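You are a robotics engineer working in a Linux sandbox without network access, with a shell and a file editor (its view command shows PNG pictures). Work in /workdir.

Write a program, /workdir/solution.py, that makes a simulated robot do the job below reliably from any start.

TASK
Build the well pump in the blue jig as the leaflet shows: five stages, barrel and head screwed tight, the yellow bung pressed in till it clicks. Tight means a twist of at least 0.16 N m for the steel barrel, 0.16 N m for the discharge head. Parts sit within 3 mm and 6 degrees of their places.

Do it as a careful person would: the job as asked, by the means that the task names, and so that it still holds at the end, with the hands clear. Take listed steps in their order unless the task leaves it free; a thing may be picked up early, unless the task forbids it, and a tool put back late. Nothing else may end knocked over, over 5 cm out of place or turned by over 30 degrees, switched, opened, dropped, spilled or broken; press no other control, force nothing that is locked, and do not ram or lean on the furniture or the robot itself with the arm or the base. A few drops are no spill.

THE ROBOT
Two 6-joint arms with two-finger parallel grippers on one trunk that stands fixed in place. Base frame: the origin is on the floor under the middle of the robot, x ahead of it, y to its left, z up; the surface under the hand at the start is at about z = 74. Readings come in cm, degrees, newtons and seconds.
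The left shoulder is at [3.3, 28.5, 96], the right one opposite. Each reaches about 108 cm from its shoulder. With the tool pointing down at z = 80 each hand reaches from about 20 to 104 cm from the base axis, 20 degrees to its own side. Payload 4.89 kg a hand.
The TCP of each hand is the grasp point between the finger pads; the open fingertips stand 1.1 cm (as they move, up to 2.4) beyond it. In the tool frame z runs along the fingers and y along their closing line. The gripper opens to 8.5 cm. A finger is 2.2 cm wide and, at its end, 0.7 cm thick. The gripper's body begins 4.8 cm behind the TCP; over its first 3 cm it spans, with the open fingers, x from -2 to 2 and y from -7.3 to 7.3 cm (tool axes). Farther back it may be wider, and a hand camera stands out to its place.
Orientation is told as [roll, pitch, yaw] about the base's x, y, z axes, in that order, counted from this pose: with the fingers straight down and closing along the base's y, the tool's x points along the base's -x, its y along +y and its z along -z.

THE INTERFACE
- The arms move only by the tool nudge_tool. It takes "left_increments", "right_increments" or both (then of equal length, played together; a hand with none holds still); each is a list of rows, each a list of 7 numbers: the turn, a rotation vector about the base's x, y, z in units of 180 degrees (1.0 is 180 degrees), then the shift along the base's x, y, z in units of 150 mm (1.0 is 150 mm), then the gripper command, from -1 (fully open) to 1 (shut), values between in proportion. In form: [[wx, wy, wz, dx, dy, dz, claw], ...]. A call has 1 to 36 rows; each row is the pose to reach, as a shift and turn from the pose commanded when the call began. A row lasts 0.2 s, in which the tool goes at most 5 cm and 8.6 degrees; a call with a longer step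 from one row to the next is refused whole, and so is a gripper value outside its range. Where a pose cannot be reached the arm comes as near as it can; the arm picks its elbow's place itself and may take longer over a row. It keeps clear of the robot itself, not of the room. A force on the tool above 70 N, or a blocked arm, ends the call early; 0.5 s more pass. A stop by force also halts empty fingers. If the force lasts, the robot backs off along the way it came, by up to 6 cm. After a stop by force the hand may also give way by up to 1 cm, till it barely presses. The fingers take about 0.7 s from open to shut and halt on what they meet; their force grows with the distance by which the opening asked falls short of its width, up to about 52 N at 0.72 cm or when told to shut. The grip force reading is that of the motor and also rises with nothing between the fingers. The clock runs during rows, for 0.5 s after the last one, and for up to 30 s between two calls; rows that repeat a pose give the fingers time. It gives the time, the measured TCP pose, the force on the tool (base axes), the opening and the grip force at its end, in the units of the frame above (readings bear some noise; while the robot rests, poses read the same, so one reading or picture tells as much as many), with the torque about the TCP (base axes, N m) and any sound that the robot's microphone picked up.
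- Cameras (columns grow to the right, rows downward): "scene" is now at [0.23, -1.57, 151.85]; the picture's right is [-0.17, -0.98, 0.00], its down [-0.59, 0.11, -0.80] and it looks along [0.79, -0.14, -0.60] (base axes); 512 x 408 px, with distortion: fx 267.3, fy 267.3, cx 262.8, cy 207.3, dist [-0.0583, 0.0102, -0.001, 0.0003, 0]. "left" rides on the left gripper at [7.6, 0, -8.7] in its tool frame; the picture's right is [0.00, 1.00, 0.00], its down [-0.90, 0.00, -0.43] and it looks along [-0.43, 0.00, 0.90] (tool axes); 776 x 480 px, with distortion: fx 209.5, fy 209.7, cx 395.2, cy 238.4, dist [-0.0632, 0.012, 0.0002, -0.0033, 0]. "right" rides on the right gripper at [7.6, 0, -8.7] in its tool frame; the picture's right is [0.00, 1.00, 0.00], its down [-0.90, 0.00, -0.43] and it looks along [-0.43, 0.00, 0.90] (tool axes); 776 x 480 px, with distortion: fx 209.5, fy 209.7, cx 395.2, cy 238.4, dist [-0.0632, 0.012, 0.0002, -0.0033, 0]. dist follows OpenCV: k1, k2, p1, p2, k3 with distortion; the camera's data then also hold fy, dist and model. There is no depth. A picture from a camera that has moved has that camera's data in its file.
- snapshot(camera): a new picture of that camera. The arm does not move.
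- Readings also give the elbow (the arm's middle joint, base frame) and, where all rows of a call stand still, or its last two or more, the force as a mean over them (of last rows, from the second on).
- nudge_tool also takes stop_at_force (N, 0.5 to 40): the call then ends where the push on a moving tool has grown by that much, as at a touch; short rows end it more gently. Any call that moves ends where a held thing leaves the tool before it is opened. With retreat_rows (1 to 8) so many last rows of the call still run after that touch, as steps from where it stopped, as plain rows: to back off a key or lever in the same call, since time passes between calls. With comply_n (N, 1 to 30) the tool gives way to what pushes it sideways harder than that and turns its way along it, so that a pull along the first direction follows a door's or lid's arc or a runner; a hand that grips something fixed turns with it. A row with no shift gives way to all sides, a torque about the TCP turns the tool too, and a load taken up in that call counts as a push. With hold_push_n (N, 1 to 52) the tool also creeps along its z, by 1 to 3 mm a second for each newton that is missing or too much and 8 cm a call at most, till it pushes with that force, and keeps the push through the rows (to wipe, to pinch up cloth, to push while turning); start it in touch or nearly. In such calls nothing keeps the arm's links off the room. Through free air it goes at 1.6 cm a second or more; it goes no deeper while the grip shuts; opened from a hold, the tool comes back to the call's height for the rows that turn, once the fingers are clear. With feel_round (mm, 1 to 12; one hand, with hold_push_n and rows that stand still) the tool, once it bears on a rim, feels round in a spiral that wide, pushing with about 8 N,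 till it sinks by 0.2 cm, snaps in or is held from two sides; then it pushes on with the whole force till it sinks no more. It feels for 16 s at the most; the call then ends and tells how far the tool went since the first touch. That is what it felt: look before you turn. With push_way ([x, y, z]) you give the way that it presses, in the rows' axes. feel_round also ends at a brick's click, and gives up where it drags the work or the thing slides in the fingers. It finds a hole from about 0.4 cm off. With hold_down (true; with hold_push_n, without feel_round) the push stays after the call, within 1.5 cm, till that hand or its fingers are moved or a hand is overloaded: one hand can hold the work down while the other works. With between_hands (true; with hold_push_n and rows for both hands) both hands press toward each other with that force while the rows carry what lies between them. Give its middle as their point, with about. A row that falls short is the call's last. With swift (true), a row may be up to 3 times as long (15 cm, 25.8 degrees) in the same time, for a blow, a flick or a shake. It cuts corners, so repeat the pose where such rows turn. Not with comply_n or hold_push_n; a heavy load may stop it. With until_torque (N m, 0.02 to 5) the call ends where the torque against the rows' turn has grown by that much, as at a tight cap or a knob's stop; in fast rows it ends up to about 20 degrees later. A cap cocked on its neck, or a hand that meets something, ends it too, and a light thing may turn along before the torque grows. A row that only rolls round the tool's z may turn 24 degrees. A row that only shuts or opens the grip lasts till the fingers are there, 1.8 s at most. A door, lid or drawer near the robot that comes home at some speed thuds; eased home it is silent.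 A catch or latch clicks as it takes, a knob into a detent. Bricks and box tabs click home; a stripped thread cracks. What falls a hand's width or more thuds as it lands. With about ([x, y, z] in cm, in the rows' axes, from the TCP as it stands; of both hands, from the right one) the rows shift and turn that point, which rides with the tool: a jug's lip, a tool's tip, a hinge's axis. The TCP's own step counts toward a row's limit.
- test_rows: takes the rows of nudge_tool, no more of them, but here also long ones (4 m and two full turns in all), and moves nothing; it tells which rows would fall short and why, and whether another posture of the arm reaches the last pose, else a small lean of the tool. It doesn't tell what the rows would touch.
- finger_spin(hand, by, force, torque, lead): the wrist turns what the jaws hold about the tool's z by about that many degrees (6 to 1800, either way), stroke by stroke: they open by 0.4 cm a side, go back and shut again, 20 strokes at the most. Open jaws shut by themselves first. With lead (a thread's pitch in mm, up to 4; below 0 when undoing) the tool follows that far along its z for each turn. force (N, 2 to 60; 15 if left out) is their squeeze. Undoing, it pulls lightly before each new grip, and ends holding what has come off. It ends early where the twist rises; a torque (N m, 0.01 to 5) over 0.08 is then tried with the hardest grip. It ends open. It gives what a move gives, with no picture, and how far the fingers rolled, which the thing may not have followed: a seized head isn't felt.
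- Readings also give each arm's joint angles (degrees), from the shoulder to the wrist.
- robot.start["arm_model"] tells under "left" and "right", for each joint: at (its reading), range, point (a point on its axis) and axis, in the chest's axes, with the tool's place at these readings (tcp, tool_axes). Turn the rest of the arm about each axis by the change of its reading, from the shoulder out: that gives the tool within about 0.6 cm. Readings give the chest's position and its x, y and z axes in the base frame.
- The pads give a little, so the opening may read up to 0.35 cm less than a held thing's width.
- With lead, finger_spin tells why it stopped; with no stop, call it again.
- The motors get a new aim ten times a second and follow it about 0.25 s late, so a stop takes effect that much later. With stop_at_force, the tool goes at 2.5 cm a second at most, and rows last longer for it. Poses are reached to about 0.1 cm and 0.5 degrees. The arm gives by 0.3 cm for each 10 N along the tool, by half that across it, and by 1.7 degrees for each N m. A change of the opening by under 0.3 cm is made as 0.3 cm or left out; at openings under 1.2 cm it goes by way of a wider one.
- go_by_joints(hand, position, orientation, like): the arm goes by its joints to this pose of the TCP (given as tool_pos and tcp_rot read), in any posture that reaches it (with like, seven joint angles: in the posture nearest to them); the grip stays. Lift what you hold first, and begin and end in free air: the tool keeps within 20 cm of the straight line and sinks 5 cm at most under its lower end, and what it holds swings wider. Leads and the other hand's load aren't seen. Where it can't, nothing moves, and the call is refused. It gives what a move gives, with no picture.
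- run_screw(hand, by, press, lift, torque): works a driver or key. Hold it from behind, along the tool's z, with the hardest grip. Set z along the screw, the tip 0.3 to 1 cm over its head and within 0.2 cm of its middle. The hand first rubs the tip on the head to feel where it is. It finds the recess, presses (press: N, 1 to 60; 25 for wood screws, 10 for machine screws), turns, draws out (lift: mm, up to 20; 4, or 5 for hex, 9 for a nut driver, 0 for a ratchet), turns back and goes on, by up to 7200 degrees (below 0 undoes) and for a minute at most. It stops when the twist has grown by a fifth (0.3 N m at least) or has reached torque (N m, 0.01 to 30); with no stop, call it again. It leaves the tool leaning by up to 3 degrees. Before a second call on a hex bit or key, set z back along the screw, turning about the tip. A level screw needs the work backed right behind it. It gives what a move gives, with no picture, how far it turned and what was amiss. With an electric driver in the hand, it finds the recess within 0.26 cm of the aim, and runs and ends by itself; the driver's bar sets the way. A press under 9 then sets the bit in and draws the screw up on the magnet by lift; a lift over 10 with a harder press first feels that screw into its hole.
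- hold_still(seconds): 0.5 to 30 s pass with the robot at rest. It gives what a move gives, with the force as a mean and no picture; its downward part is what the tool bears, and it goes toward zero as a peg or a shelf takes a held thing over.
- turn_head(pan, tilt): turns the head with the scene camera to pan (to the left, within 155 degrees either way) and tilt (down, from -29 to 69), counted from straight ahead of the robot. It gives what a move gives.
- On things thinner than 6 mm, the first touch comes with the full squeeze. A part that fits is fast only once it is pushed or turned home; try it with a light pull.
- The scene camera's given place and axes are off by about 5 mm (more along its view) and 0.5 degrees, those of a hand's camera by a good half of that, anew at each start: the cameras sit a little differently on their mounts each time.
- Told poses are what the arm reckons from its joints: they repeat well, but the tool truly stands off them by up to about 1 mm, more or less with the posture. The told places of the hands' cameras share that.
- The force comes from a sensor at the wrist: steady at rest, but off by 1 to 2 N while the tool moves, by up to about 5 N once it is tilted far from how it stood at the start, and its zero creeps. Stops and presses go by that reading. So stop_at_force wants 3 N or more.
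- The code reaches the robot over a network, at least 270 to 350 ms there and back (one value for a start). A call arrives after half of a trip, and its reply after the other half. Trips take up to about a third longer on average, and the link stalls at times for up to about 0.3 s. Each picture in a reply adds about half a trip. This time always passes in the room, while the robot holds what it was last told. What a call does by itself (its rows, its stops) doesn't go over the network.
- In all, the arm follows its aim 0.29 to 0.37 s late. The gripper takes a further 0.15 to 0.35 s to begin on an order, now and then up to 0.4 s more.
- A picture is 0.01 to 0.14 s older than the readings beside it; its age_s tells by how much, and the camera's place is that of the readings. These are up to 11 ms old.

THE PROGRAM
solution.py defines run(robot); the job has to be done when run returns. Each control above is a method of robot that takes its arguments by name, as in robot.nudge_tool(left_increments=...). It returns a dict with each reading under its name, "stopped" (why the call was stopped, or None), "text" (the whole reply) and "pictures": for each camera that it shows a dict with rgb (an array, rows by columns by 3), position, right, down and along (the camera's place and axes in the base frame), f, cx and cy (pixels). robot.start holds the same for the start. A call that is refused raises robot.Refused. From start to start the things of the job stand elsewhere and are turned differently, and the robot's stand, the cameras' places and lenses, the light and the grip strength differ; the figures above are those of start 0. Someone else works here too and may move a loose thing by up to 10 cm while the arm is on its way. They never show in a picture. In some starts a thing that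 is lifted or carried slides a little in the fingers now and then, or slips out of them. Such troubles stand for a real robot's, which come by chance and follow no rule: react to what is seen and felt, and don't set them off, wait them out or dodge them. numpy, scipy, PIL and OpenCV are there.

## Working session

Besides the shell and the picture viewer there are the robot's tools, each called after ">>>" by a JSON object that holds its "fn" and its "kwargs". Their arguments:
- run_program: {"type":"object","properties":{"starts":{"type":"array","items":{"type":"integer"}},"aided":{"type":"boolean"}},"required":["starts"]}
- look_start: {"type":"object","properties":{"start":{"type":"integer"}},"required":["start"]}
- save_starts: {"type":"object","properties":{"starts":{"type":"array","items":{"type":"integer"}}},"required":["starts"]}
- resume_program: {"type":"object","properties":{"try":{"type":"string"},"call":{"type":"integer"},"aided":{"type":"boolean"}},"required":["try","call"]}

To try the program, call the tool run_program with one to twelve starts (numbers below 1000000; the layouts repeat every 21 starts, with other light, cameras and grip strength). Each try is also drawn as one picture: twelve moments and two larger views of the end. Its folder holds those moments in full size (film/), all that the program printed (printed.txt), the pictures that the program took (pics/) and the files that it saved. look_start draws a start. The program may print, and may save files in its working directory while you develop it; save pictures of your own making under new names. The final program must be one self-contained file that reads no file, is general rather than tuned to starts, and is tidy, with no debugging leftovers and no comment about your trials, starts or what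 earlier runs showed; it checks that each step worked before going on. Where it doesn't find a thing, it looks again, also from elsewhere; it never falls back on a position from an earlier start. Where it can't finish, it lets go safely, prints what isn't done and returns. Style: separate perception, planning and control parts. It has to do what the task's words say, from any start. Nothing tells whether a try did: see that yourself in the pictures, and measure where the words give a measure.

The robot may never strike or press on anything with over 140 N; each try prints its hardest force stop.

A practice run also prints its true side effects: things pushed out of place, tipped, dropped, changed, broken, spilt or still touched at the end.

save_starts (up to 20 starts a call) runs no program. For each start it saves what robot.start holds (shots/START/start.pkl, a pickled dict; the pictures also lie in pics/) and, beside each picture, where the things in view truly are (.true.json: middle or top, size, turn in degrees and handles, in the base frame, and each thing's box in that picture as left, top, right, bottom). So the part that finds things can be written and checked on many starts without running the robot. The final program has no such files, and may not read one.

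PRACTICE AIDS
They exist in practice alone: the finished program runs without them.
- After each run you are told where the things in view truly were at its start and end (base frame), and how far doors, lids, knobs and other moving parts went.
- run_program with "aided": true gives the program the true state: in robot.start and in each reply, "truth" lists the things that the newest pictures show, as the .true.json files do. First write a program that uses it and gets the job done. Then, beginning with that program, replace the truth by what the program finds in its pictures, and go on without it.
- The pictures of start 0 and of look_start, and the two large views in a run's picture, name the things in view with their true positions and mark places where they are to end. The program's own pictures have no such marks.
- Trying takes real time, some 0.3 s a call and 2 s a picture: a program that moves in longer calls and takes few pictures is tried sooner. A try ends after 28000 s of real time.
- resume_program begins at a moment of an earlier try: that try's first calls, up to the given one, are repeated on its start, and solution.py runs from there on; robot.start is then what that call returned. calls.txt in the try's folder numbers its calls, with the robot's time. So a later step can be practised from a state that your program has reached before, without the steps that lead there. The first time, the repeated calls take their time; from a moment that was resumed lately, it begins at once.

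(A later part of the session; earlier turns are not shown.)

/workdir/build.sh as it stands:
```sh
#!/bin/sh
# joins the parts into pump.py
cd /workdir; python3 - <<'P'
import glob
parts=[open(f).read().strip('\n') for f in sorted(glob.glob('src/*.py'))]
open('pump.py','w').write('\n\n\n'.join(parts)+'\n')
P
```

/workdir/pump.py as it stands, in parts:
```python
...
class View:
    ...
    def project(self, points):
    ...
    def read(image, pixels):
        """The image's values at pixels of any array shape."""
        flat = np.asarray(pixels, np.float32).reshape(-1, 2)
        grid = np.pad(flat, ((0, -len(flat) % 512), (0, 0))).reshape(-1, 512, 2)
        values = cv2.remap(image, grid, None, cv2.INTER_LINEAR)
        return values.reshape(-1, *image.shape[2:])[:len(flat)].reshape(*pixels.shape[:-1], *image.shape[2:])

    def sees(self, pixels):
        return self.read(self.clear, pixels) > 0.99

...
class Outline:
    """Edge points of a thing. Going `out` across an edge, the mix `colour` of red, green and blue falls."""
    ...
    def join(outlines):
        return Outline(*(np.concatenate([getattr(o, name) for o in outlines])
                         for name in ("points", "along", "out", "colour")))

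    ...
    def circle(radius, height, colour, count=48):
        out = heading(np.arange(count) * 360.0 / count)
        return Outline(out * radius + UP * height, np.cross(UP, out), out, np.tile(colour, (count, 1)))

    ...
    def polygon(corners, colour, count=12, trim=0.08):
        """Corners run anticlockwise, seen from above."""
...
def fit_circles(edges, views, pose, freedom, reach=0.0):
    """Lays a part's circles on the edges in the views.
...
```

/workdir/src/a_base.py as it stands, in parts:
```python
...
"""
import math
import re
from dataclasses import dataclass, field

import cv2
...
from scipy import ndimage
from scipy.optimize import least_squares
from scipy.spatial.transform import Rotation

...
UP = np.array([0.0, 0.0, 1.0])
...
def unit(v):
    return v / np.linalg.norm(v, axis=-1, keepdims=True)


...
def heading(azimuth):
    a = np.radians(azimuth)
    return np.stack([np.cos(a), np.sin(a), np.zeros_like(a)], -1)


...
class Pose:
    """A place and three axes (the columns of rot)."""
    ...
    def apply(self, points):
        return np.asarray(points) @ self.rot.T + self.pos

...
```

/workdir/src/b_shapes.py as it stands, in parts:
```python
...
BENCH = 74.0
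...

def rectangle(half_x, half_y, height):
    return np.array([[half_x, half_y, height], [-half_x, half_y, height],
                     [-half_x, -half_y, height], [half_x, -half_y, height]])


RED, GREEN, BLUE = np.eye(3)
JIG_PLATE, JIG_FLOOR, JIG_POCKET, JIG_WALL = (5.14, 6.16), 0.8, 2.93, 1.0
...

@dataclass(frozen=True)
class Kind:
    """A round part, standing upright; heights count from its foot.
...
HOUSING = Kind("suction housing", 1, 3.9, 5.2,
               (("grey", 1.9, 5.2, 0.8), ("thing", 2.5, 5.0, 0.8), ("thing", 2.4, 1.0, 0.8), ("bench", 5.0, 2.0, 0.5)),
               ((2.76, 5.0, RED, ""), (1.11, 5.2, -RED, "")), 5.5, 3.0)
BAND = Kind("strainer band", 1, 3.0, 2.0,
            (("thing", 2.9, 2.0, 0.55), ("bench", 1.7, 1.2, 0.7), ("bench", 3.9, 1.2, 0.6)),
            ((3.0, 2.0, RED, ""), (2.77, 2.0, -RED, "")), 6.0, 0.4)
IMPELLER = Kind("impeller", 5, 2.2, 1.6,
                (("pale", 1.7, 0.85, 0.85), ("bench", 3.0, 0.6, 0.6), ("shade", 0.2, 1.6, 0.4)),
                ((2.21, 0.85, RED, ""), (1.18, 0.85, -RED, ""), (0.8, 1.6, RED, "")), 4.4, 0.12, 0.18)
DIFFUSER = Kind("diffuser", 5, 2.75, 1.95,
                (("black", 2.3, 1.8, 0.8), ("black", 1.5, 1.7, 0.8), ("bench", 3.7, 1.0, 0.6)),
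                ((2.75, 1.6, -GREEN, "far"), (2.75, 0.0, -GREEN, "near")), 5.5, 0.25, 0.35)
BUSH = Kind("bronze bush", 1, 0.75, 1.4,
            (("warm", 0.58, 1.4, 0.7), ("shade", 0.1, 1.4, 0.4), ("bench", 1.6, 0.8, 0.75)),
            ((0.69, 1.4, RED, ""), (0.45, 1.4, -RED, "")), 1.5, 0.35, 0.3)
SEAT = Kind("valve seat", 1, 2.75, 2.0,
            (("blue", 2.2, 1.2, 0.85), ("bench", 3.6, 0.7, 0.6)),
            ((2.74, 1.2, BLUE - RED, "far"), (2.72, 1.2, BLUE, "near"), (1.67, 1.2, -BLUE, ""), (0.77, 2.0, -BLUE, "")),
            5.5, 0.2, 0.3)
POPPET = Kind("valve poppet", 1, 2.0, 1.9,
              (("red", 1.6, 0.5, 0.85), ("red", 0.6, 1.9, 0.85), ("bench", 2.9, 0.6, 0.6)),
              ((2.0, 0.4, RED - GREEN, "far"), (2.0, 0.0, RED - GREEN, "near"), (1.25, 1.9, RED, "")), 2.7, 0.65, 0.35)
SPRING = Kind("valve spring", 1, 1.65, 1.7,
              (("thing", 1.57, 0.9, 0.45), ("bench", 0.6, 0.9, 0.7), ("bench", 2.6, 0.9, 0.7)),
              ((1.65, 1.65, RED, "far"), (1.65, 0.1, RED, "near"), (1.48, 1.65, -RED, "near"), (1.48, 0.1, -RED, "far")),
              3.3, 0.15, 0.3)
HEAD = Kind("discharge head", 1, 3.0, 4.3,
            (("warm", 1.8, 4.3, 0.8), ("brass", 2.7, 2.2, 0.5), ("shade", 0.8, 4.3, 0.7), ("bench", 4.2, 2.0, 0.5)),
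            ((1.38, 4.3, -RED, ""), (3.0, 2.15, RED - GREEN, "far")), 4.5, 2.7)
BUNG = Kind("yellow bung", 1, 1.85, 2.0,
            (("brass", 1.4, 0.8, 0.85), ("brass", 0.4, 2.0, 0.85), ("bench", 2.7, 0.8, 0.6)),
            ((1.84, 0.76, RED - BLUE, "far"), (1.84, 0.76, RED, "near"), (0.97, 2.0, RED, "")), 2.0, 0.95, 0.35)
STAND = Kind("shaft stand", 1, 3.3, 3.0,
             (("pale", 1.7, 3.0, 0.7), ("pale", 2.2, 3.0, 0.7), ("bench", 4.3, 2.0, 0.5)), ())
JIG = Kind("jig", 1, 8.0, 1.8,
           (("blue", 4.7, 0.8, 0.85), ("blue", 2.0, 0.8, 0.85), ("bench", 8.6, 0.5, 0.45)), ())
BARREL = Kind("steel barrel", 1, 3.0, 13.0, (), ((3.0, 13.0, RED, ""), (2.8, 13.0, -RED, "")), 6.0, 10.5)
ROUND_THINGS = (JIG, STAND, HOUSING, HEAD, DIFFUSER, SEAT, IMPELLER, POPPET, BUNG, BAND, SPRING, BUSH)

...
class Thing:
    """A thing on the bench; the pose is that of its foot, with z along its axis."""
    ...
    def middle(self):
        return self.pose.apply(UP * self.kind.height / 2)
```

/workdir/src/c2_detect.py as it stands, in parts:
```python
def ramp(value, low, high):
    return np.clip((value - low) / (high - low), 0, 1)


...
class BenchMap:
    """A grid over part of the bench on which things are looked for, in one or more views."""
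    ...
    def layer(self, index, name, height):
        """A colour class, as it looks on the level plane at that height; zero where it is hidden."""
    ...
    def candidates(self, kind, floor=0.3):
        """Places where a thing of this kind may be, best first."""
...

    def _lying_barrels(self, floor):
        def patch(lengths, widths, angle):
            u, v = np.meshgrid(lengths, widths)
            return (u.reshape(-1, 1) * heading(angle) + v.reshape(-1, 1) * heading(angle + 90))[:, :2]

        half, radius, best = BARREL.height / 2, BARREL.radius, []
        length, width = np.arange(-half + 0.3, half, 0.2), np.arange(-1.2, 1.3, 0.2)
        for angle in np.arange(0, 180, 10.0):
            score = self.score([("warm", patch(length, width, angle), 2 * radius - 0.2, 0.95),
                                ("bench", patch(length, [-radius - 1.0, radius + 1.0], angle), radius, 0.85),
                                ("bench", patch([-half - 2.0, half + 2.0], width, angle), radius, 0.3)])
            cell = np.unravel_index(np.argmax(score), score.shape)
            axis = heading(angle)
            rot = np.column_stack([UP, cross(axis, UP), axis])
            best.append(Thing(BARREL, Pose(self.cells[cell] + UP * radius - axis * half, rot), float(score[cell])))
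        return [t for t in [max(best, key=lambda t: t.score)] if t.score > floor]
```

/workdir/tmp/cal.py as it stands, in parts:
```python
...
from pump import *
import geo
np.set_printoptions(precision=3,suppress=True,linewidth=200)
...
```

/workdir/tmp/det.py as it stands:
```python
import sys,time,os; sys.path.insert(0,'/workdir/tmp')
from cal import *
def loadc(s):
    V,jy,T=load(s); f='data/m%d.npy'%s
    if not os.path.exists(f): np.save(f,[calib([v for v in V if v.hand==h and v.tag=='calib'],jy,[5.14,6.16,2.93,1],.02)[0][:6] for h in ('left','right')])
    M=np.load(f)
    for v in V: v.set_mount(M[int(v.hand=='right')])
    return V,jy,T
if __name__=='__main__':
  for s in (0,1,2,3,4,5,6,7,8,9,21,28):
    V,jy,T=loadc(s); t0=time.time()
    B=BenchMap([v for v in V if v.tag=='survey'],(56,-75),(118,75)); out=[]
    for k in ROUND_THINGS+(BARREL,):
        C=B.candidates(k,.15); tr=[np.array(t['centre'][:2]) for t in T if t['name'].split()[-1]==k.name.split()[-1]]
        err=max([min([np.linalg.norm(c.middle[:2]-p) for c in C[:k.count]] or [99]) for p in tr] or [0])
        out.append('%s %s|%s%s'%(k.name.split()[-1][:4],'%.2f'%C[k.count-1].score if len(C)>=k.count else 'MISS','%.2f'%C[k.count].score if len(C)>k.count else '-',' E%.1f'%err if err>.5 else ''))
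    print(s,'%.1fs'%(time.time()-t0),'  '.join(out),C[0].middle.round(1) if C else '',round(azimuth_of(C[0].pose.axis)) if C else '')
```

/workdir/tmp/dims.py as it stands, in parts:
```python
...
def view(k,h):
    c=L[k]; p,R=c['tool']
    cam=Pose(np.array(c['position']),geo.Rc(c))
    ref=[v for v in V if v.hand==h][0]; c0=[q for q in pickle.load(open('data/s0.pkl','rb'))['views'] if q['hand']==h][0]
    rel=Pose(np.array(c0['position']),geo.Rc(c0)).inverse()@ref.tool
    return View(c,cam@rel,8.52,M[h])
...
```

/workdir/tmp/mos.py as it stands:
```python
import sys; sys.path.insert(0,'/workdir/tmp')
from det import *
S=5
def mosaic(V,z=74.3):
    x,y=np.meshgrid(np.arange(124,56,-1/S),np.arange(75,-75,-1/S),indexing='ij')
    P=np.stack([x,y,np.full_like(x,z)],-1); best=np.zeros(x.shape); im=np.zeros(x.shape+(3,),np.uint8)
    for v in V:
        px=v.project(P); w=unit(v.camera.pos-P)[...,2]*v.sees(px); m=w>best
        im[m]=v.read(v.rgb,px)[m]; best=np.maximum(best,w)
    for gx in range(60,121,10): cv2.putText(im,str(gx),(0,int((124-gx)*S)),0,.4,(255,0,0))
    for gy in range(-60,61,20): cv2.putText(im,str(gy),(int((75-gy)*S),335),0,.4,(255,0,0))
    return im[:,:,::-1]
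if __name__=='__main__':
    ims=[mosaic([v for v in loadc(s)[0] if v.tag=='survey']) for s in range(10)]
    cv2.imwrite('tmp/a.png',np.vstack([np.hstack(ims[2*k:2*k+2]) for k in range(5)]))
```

View /workdir/tmp/a.png

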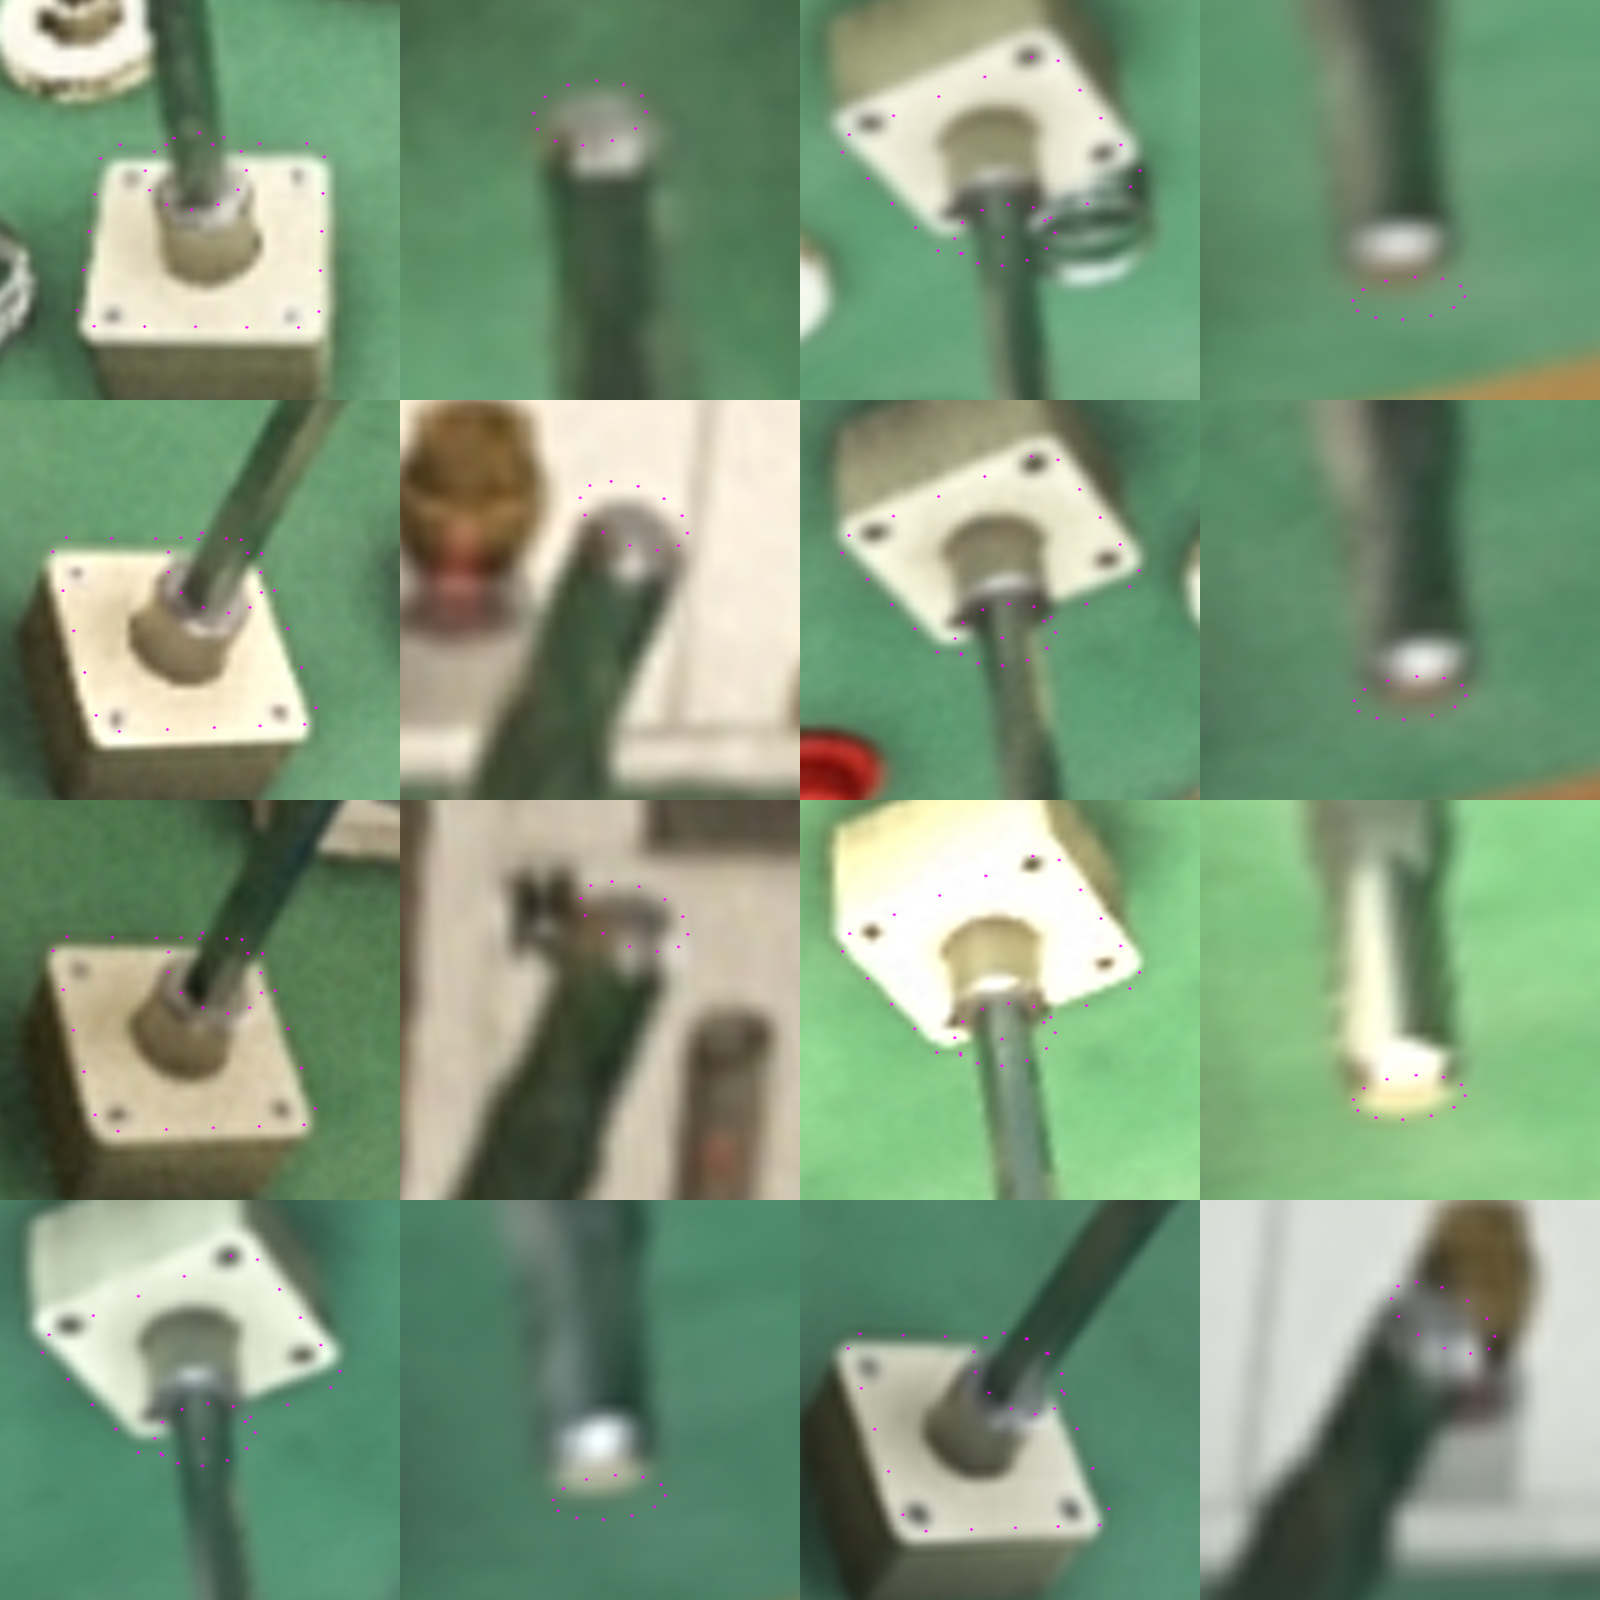

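```bash
cd /workdir; python3 - <<'P'
s=open('src/b_shapes.py').read()
s=s.replace('''def rectangle(half_x''','''def block(low, high):
    return np.array([[x, y, z] for x in (low[0], high[0]) for y in (low[1], high[1]) for z in (low[2], high[2])])


WRIST_SOLIDS = [np.vstack([block((6.6, -1.5, -11.8), (10.0, 1.5, -8.4)), block((3.0, -1.5, -14.0), (5.0, 1.5, -11.5))]),
                block((-5.5, -3.0, -13.0), (0.0, 3.0, -9.0)),
                np.vstack([heading(np.arange(0, 360, 45.0)) * 4.3 + UP * z for z in (-10.3, -17.0)])]


def rectangle(half_x''')
s=s.replace('''JIG = Kind(''','''SHAFT = Kind("pump shaft", 1, 1.0, 14.0, (), ((0.38, 14.0, RED, ""),), 1.0, 8.5, 0.55)
JIG = Kind(''')
s=s.replace('''        return self.pose.apply(UP * self.kind.height / 2)''','''        return self.pose.apply(UP * self.kind.height / 2)

    def surface(self):
        return self.pose.apply(cylinder_points(self.kind.radius, self.kind.height))

    def distance(self, other):
        """The level distance between the two things' axes."""
        mine, theirs = (t.pose.apply(UP * np.linspace(0.1, 0.9, 9)[:, None] * t.kind.height) for t in (self, other))
        return np.linalg.norm((mine[:, None] - theirs)[..., :2], axis=-1).min()''')
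s=s.replace('''RED, GREEN, BLUE = np.eye(3)''','''def cylinder_points(radius, height):
    ring = heading(np.linspace(0, 360, int(8 + 8 * radius), endpoint=False)) * radius
    walls = [ring + UP * z for z in np.linspace(0, height, int(height / 1.2) + 2)]
    return np.vstack(walls + [ring[::2] / 2 + UP * height])


RED, GREEN, BLUE = np.eye(3)''')
open('src/b_shapes.py','w').write(s)
s=open('src/a_base.py').read()
s=s.replace('''import math
import re
from dataclasses import dataclass, field
''','''import math
from dataclasses import dataclass, field
from functools import lru_cache
''').replace('''from scipy.optimize import least_squares
''','''from scipy.spatial import ConvexHull
''')
open('src/a_base.py','w').write(s)
s=open('src/c2_detect.py').read()
s=s.replace('''    def _lying_barrels(self, floor):''','''    def furniture(self):
        """Cells where no view shows the mat, and that join up with the map's border."""
        mat = np.max([self.layer(index, "bench", 0.0)[0] for index in range(len(self.views))], 0)
        covered = ndimage.grey_closing((mat < 0.5).astype(np.uint8), (7, 7), mode="nearest")
        labels = ndimage.label(ndimage.grey_opening(covered, (9, 24), mode="nearest"))[0]
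        return np.isin(labels, np.r_[labels[0], labels[-1], labels[:, 0], labels[:, -1]]) & (labels > 0)

    def _lying_barrels(self, floor):''')
open('src/c2_detect.py','w').write(s)
P
cat > src/c4_scene.py <<'P'
def best_views(views, thing, count=2):
    """The views that show the thing wholly, from near and from steeply above."""
    def merit(view):
        toward = view.camera.pos - thing.middle
        return view.sees(view.project(thing.surface())).mean() ** 3 * unit(toward)[2] ** 2 / np.linalg.norm(toward)

    return sorted(views, key=merit, reverse=True)[:count]


def confirm(thing, views, reach=0.7):
    """Measures a thing that stands on the bench by its edges; the score falls where they are missing."""
    if not thing.kind.cues or not thing.kind.edges:
        return thing
    pose, support = fit_circles(thing.kind.edges, best_views(views, thing), thing.pose, [1, 1, 0, 0, 0, 0], reach)
    return Thing(thing.kind, pose, thing.score * float(ramp(support, 0.3, 0.65)))


class Scene:
    """What is known of the bench: the loose things, the jig with the pump in it, and the furniture behind."""
    LOW, HIGH = np.array([55.0, -78.0]), np.array([120.0, 78.0])
    LEAFLET_SLOPE = 0.5

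    def __init__(self, views, jig):
        self.jig = Thing(JIG, Pose(np.r_[jig.pos[:2], BENCH], jig.rot))
        self.things = []
        self.pump = []
        bench = BenchMap(views, self.LOW, self.HIGH)
        furniture = bench.furniture()
        self.room_map = ndimage.distance_transform_edt(~furniture) * bench.CELL
        self.walls = self._walls(bench, furniture)
        self.take_stock(bench, {kind: kind.count for kind in LOOSE_KINDS})

    def _walls(self, bench, furniture):
        """Points on the cartons, which rise straight up, and on the leaflet, which leans back."""
        brown = np.max([bench.layer(index, "brass", 0.0)[0] for index in range(len(bench.views))], 0)
        brown = ndimage.uniform_filter(brown * furniture, (15, 25)) / (ndimage.uniform_filter(furniture * 1.0, (15, 25)) + 1e-3)
        points = []
        for column in range(0, furniture.shape[1], 4):
            covered = np.flatnonzero(furniture[:, column] & (bench.cells[:, column, 0] > self.jig.pose.pos[0]))
            if len(covered) and bench.cells[covered[0], column, 0] > self.jig.pose.pos[0] + JIG.radius:
                foot = bench.cells[covered[0], column]
                slope = 0.0 if brown[covered[0], column] > 0.6 else self.LEAFLET_SLOPE
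                points += [foot + [slope * z + depth, 0, z] for z in np.arange(0, 26, 1.5) for depth in (0, 4)]
        return np.array(points).reshape(-1, 3)

    def room(self, place):
        """How far a place on the mat is from its end or from the furniture."""
        cell = np.clip(np.round((place[:2] - self.LOW) / BenchMap.CELL), 0, np.array(self.room_map.shape) - 1)
        return self.room_map[tuple(cell.astype(int))]

    def is_free(self, thing):
        others = self.things + [self.jig]
        return (self.room(thing.middle) > 0.6 * thing.kind.radius
                and all(thing.distance(o) > 0.7 * (thing.kind.radius + o.kind.radius) for o in others))

    def take_stock(self, bench, wanted):
        """Adds up to the wanted number of things of each kind, the most distinct kinds first."""
        added = []
        for kind in (kind for kind in LOOSE_KINDS if wanted.get(kind)):
            found = [confirm(t, bench.views) for t in bench.candidates(kind, 0.15) if self.is_free(t)]
            for thing in sorted(found, key=lambda t: -t.score):
                if thing.score > 0.17 and self.is_free(thing) and sum(t.kind is kind for t in added) < wanted[kind]:
                    self.things.append(thing)
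                    added.append(thing)
        return added

    def of_kind(self, kind):
        return [thing for thing in self.things if thing.kind is kind]

    def obstacles(self, without=None):
        jig = Outline.join([Outline.polygon(rectangle(*JIG_PLATE, JIG_FLOOR + 0.5), BLUE, 18, 0.0),
                            Outline.polygon(rectangle(JIG_POCKET + 0.6, JIG_POCKET + 0.6, JIG_FLOOR + JIG_WALL), BLUE)])
        solid = [thing.surface() for thing in self.things + self.pump if thing is not without]
        return np.vstack([self.walls, self.jig.pose.apply(jig.points)] + solid)
P
python3 - <<'P'
s=open('/workdir/src/b_shapes.py').read()
s=s.replace("ROUND_THINGS = (JIG, STAND, HOUSING, HEAD, DIFFUSER, SEAT, IMPELLER, POPPET, BUNG, BAND, SPRING, BUSH)","LOOSE_KINDS = (SEAT, POPPET, BUNG, DIFFUSER, IMPELLER, HEAD, HOUSING, STAND, BARREL, BAND, SPRING, BUSH)")
open('/workdir/src/b_shapes.py','w').write(s)
P
./build.sh; sed -i 's/ROUND_THINGS+(BARREL,)/LOOSE_KINDS/' tmp/det.py
cat > tmp/t6.py <<'P'
import sys; sys.path.insert(0,'/workdir/tmp')
from mos import *
ims=[]
for s in range(10):
    V,jy,T=loadc(s); V=[v for v in V if v.tag=='survey']; t0=time.time()
    Sc=Scene(V,Pose(np.array([86,jy,74.8]))); im=mosaic(V).copy()
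    print(s,len(Sc.things),round(time.time()-t0,1),' '.join('%s%d'%(t.kind.name.split()[-1][:3],t.score*100) for t in Sc.things))
    px=lambda p:(int((75-p[1])*S),int((124-p[0])*S))
    for p in Sc.obstacles():
        if p[2]<74.1 or abs(p[2]-80)<.1 or 75.2<p[2]<75.4: cv2.circle(im,px(p),1,(255,0,255),-1)
    for t in Sc.things: cv2.putText(im,t.kind.name.split()[-1][:3],px(t.middle+[0,-t.kind.radius,0]),0,.4,(0,0,0))
    ims.append(im); pickle.dump(Sc,open('data/scene%d.pkl'%s,'wb'))
cv2.imwrite('tmp/a.png',np.vstack([np.hstack(ims[2*k:2*k+2]) for k in range(5)]))
P
python3 tmp/t6.py
```

```text
Traceback (most recent call last):
  File "/workdir/tmp/t6.py", line 6, in <module>
    Sc=Scene(V,Pose(np.array([86,jy,74.8]))); im=mosaic(V).copy()
  File "/workdir/pump.py", line 606, in __init__
    self.take_stock(bench, {kind: kind.count for kind in LOOSE_KINDS})
                            ^^^^^^^^^^^^^^^^
  File "<string>", line 30, in __hash__
TypeError: unhashable type: 'numpy.ndarray'
```

View /workdir/tmp/a.png

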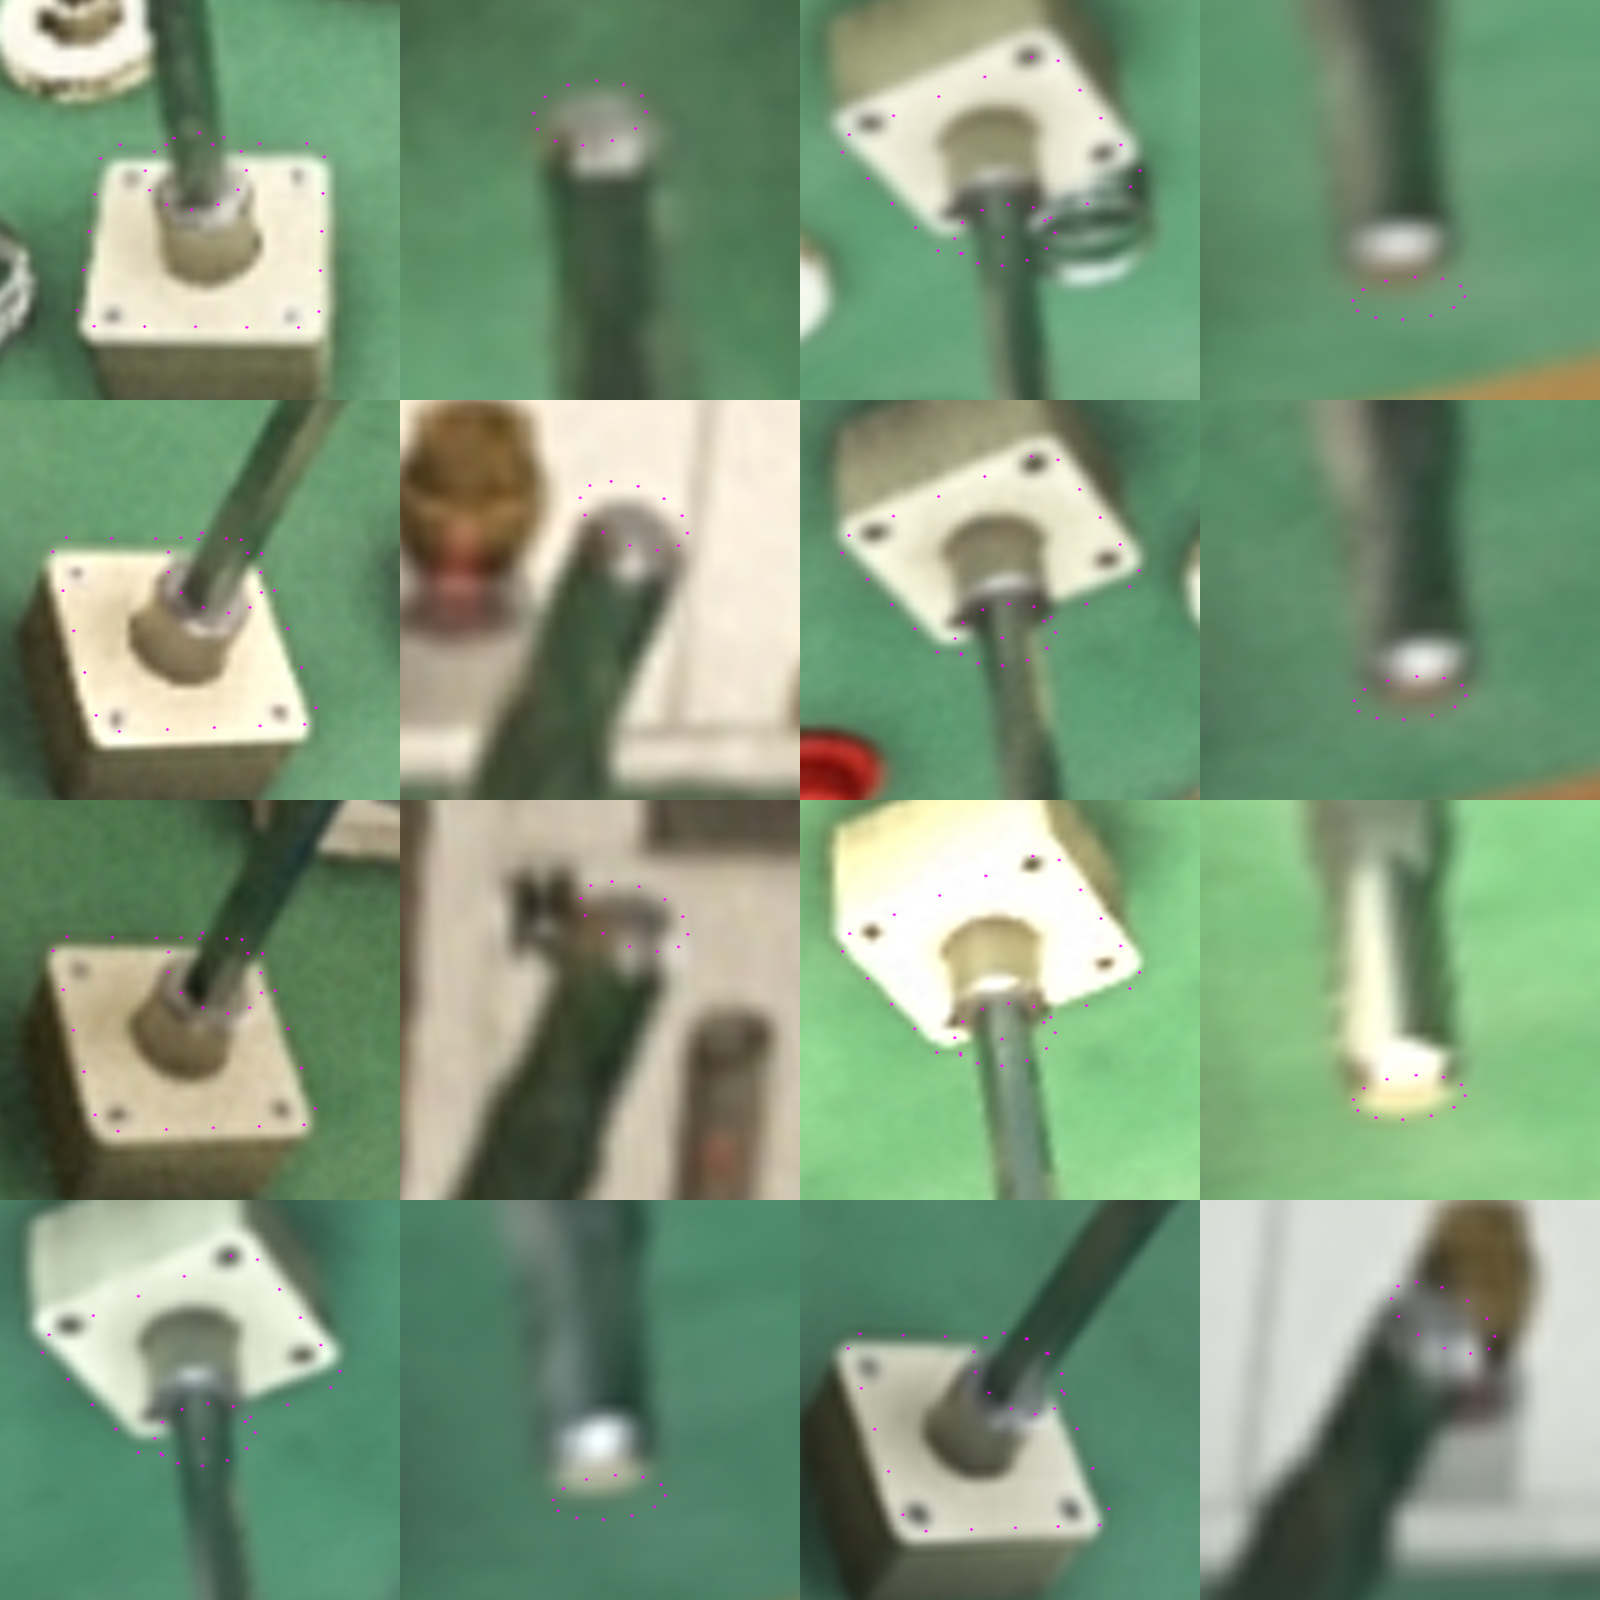

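```bash
cd /workdir; python3 - <<'P'
s=open('src/b_shapes.py').read()
s=s.replace('''@dataclass(frozen=True)
class Kind''','''@dataclass(frozen=True, eq=False)
class Kind''')
open('src/b_shapes.py','w').write(s)
P
cat > kinds_pickle.py <<'P'
import copyreg,pump
def by_name(n): return [k for k in vars(pump).values() if isinstance(k,pump.Kind) and k.name==n][0]
copyreg.pickle(pump.Kind,lambda k:(by_name,(k.name,)))
P
sed -i 's/^import geo/import geo,kinds_pickle/' tmp/cal.py
./build.sh; python3 tmp/t6.py
```

```text
0 20 13.1 sea99 pop96 bun98 dif92 dif90 dif89 dif86 dif77 imp94 imp92 imp91 imp86 imp84 hea77 hou95 sta89 bar84 ban76 spr81 bus52
1 20 13.4 sea96 pop81 bun96 dif95 dif93 dif93 dif93 dif89 imp92 imp92 imp92 imp90 imp86 hea82 hou94 sta93 bar91 ban89 spr83 bus63
2 20 13.2 sea98 pop97 bun98 dif94 dif91 dif91 dif90 dif81 imp92 imp90 imp89 imp89 imp79 hea93 hou94 sta91 bar69 ban73 spr26 bus60
3 20 13.4 sea96 pop97 bun96 dif94 dif92 dif92 dif91 dif86 imp94 imp94 imp93 imp91 imp73 hea72 hou97 sta92 bar45 ban61 spr84 bus56
4 20 12.7 sea98 pop97 bun95 dif95 dif95 dif92 dif91 dif85 imp94 imp93 imp93 imp92 imp82 hea91 hou70 sta93 bar96 ban88 spr70 bus64
5 20 13.0 sea98 pop95 bun98 dif91 dif89 dif85 dif76 dif69 imp94 imp94 imp93 imp93 imp73 hea79 hou90 sta92 bar82 ban85 spr86 bus49
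6 20 12.8 sea97 pop96 bun97 dif91 dif90 dif87 dif86 dif77 imp94 imp93 imp93 imp91 imp89 hea61 hou88 sta90 bar92 ban74 spr83 bus34
7 20 12.7 sea99 pop97 bun99 dif92 dif92 dif91 dif78 dif74 imp91 imp89 imp88 imp88 imp48 hea94 hou96 sta92 bar80 ban90 spr56 bus69
8 20 12.1 sea96 pop97 bun98 dif94 dif92 dif90 dif85 dif82 imp95 imp95 imp95 imp93 imp92 hea94 hou97 sta92 bar79 ban35 spr35 bus59
9 20 12.3 sea96 pop98 bun98 dif92 dif91 dif91 dif91 dif89 imp94 imp93 imp93 imp92 imp90 hea92 hou91 sta91 bar50 ban73 spr92 bus50
```

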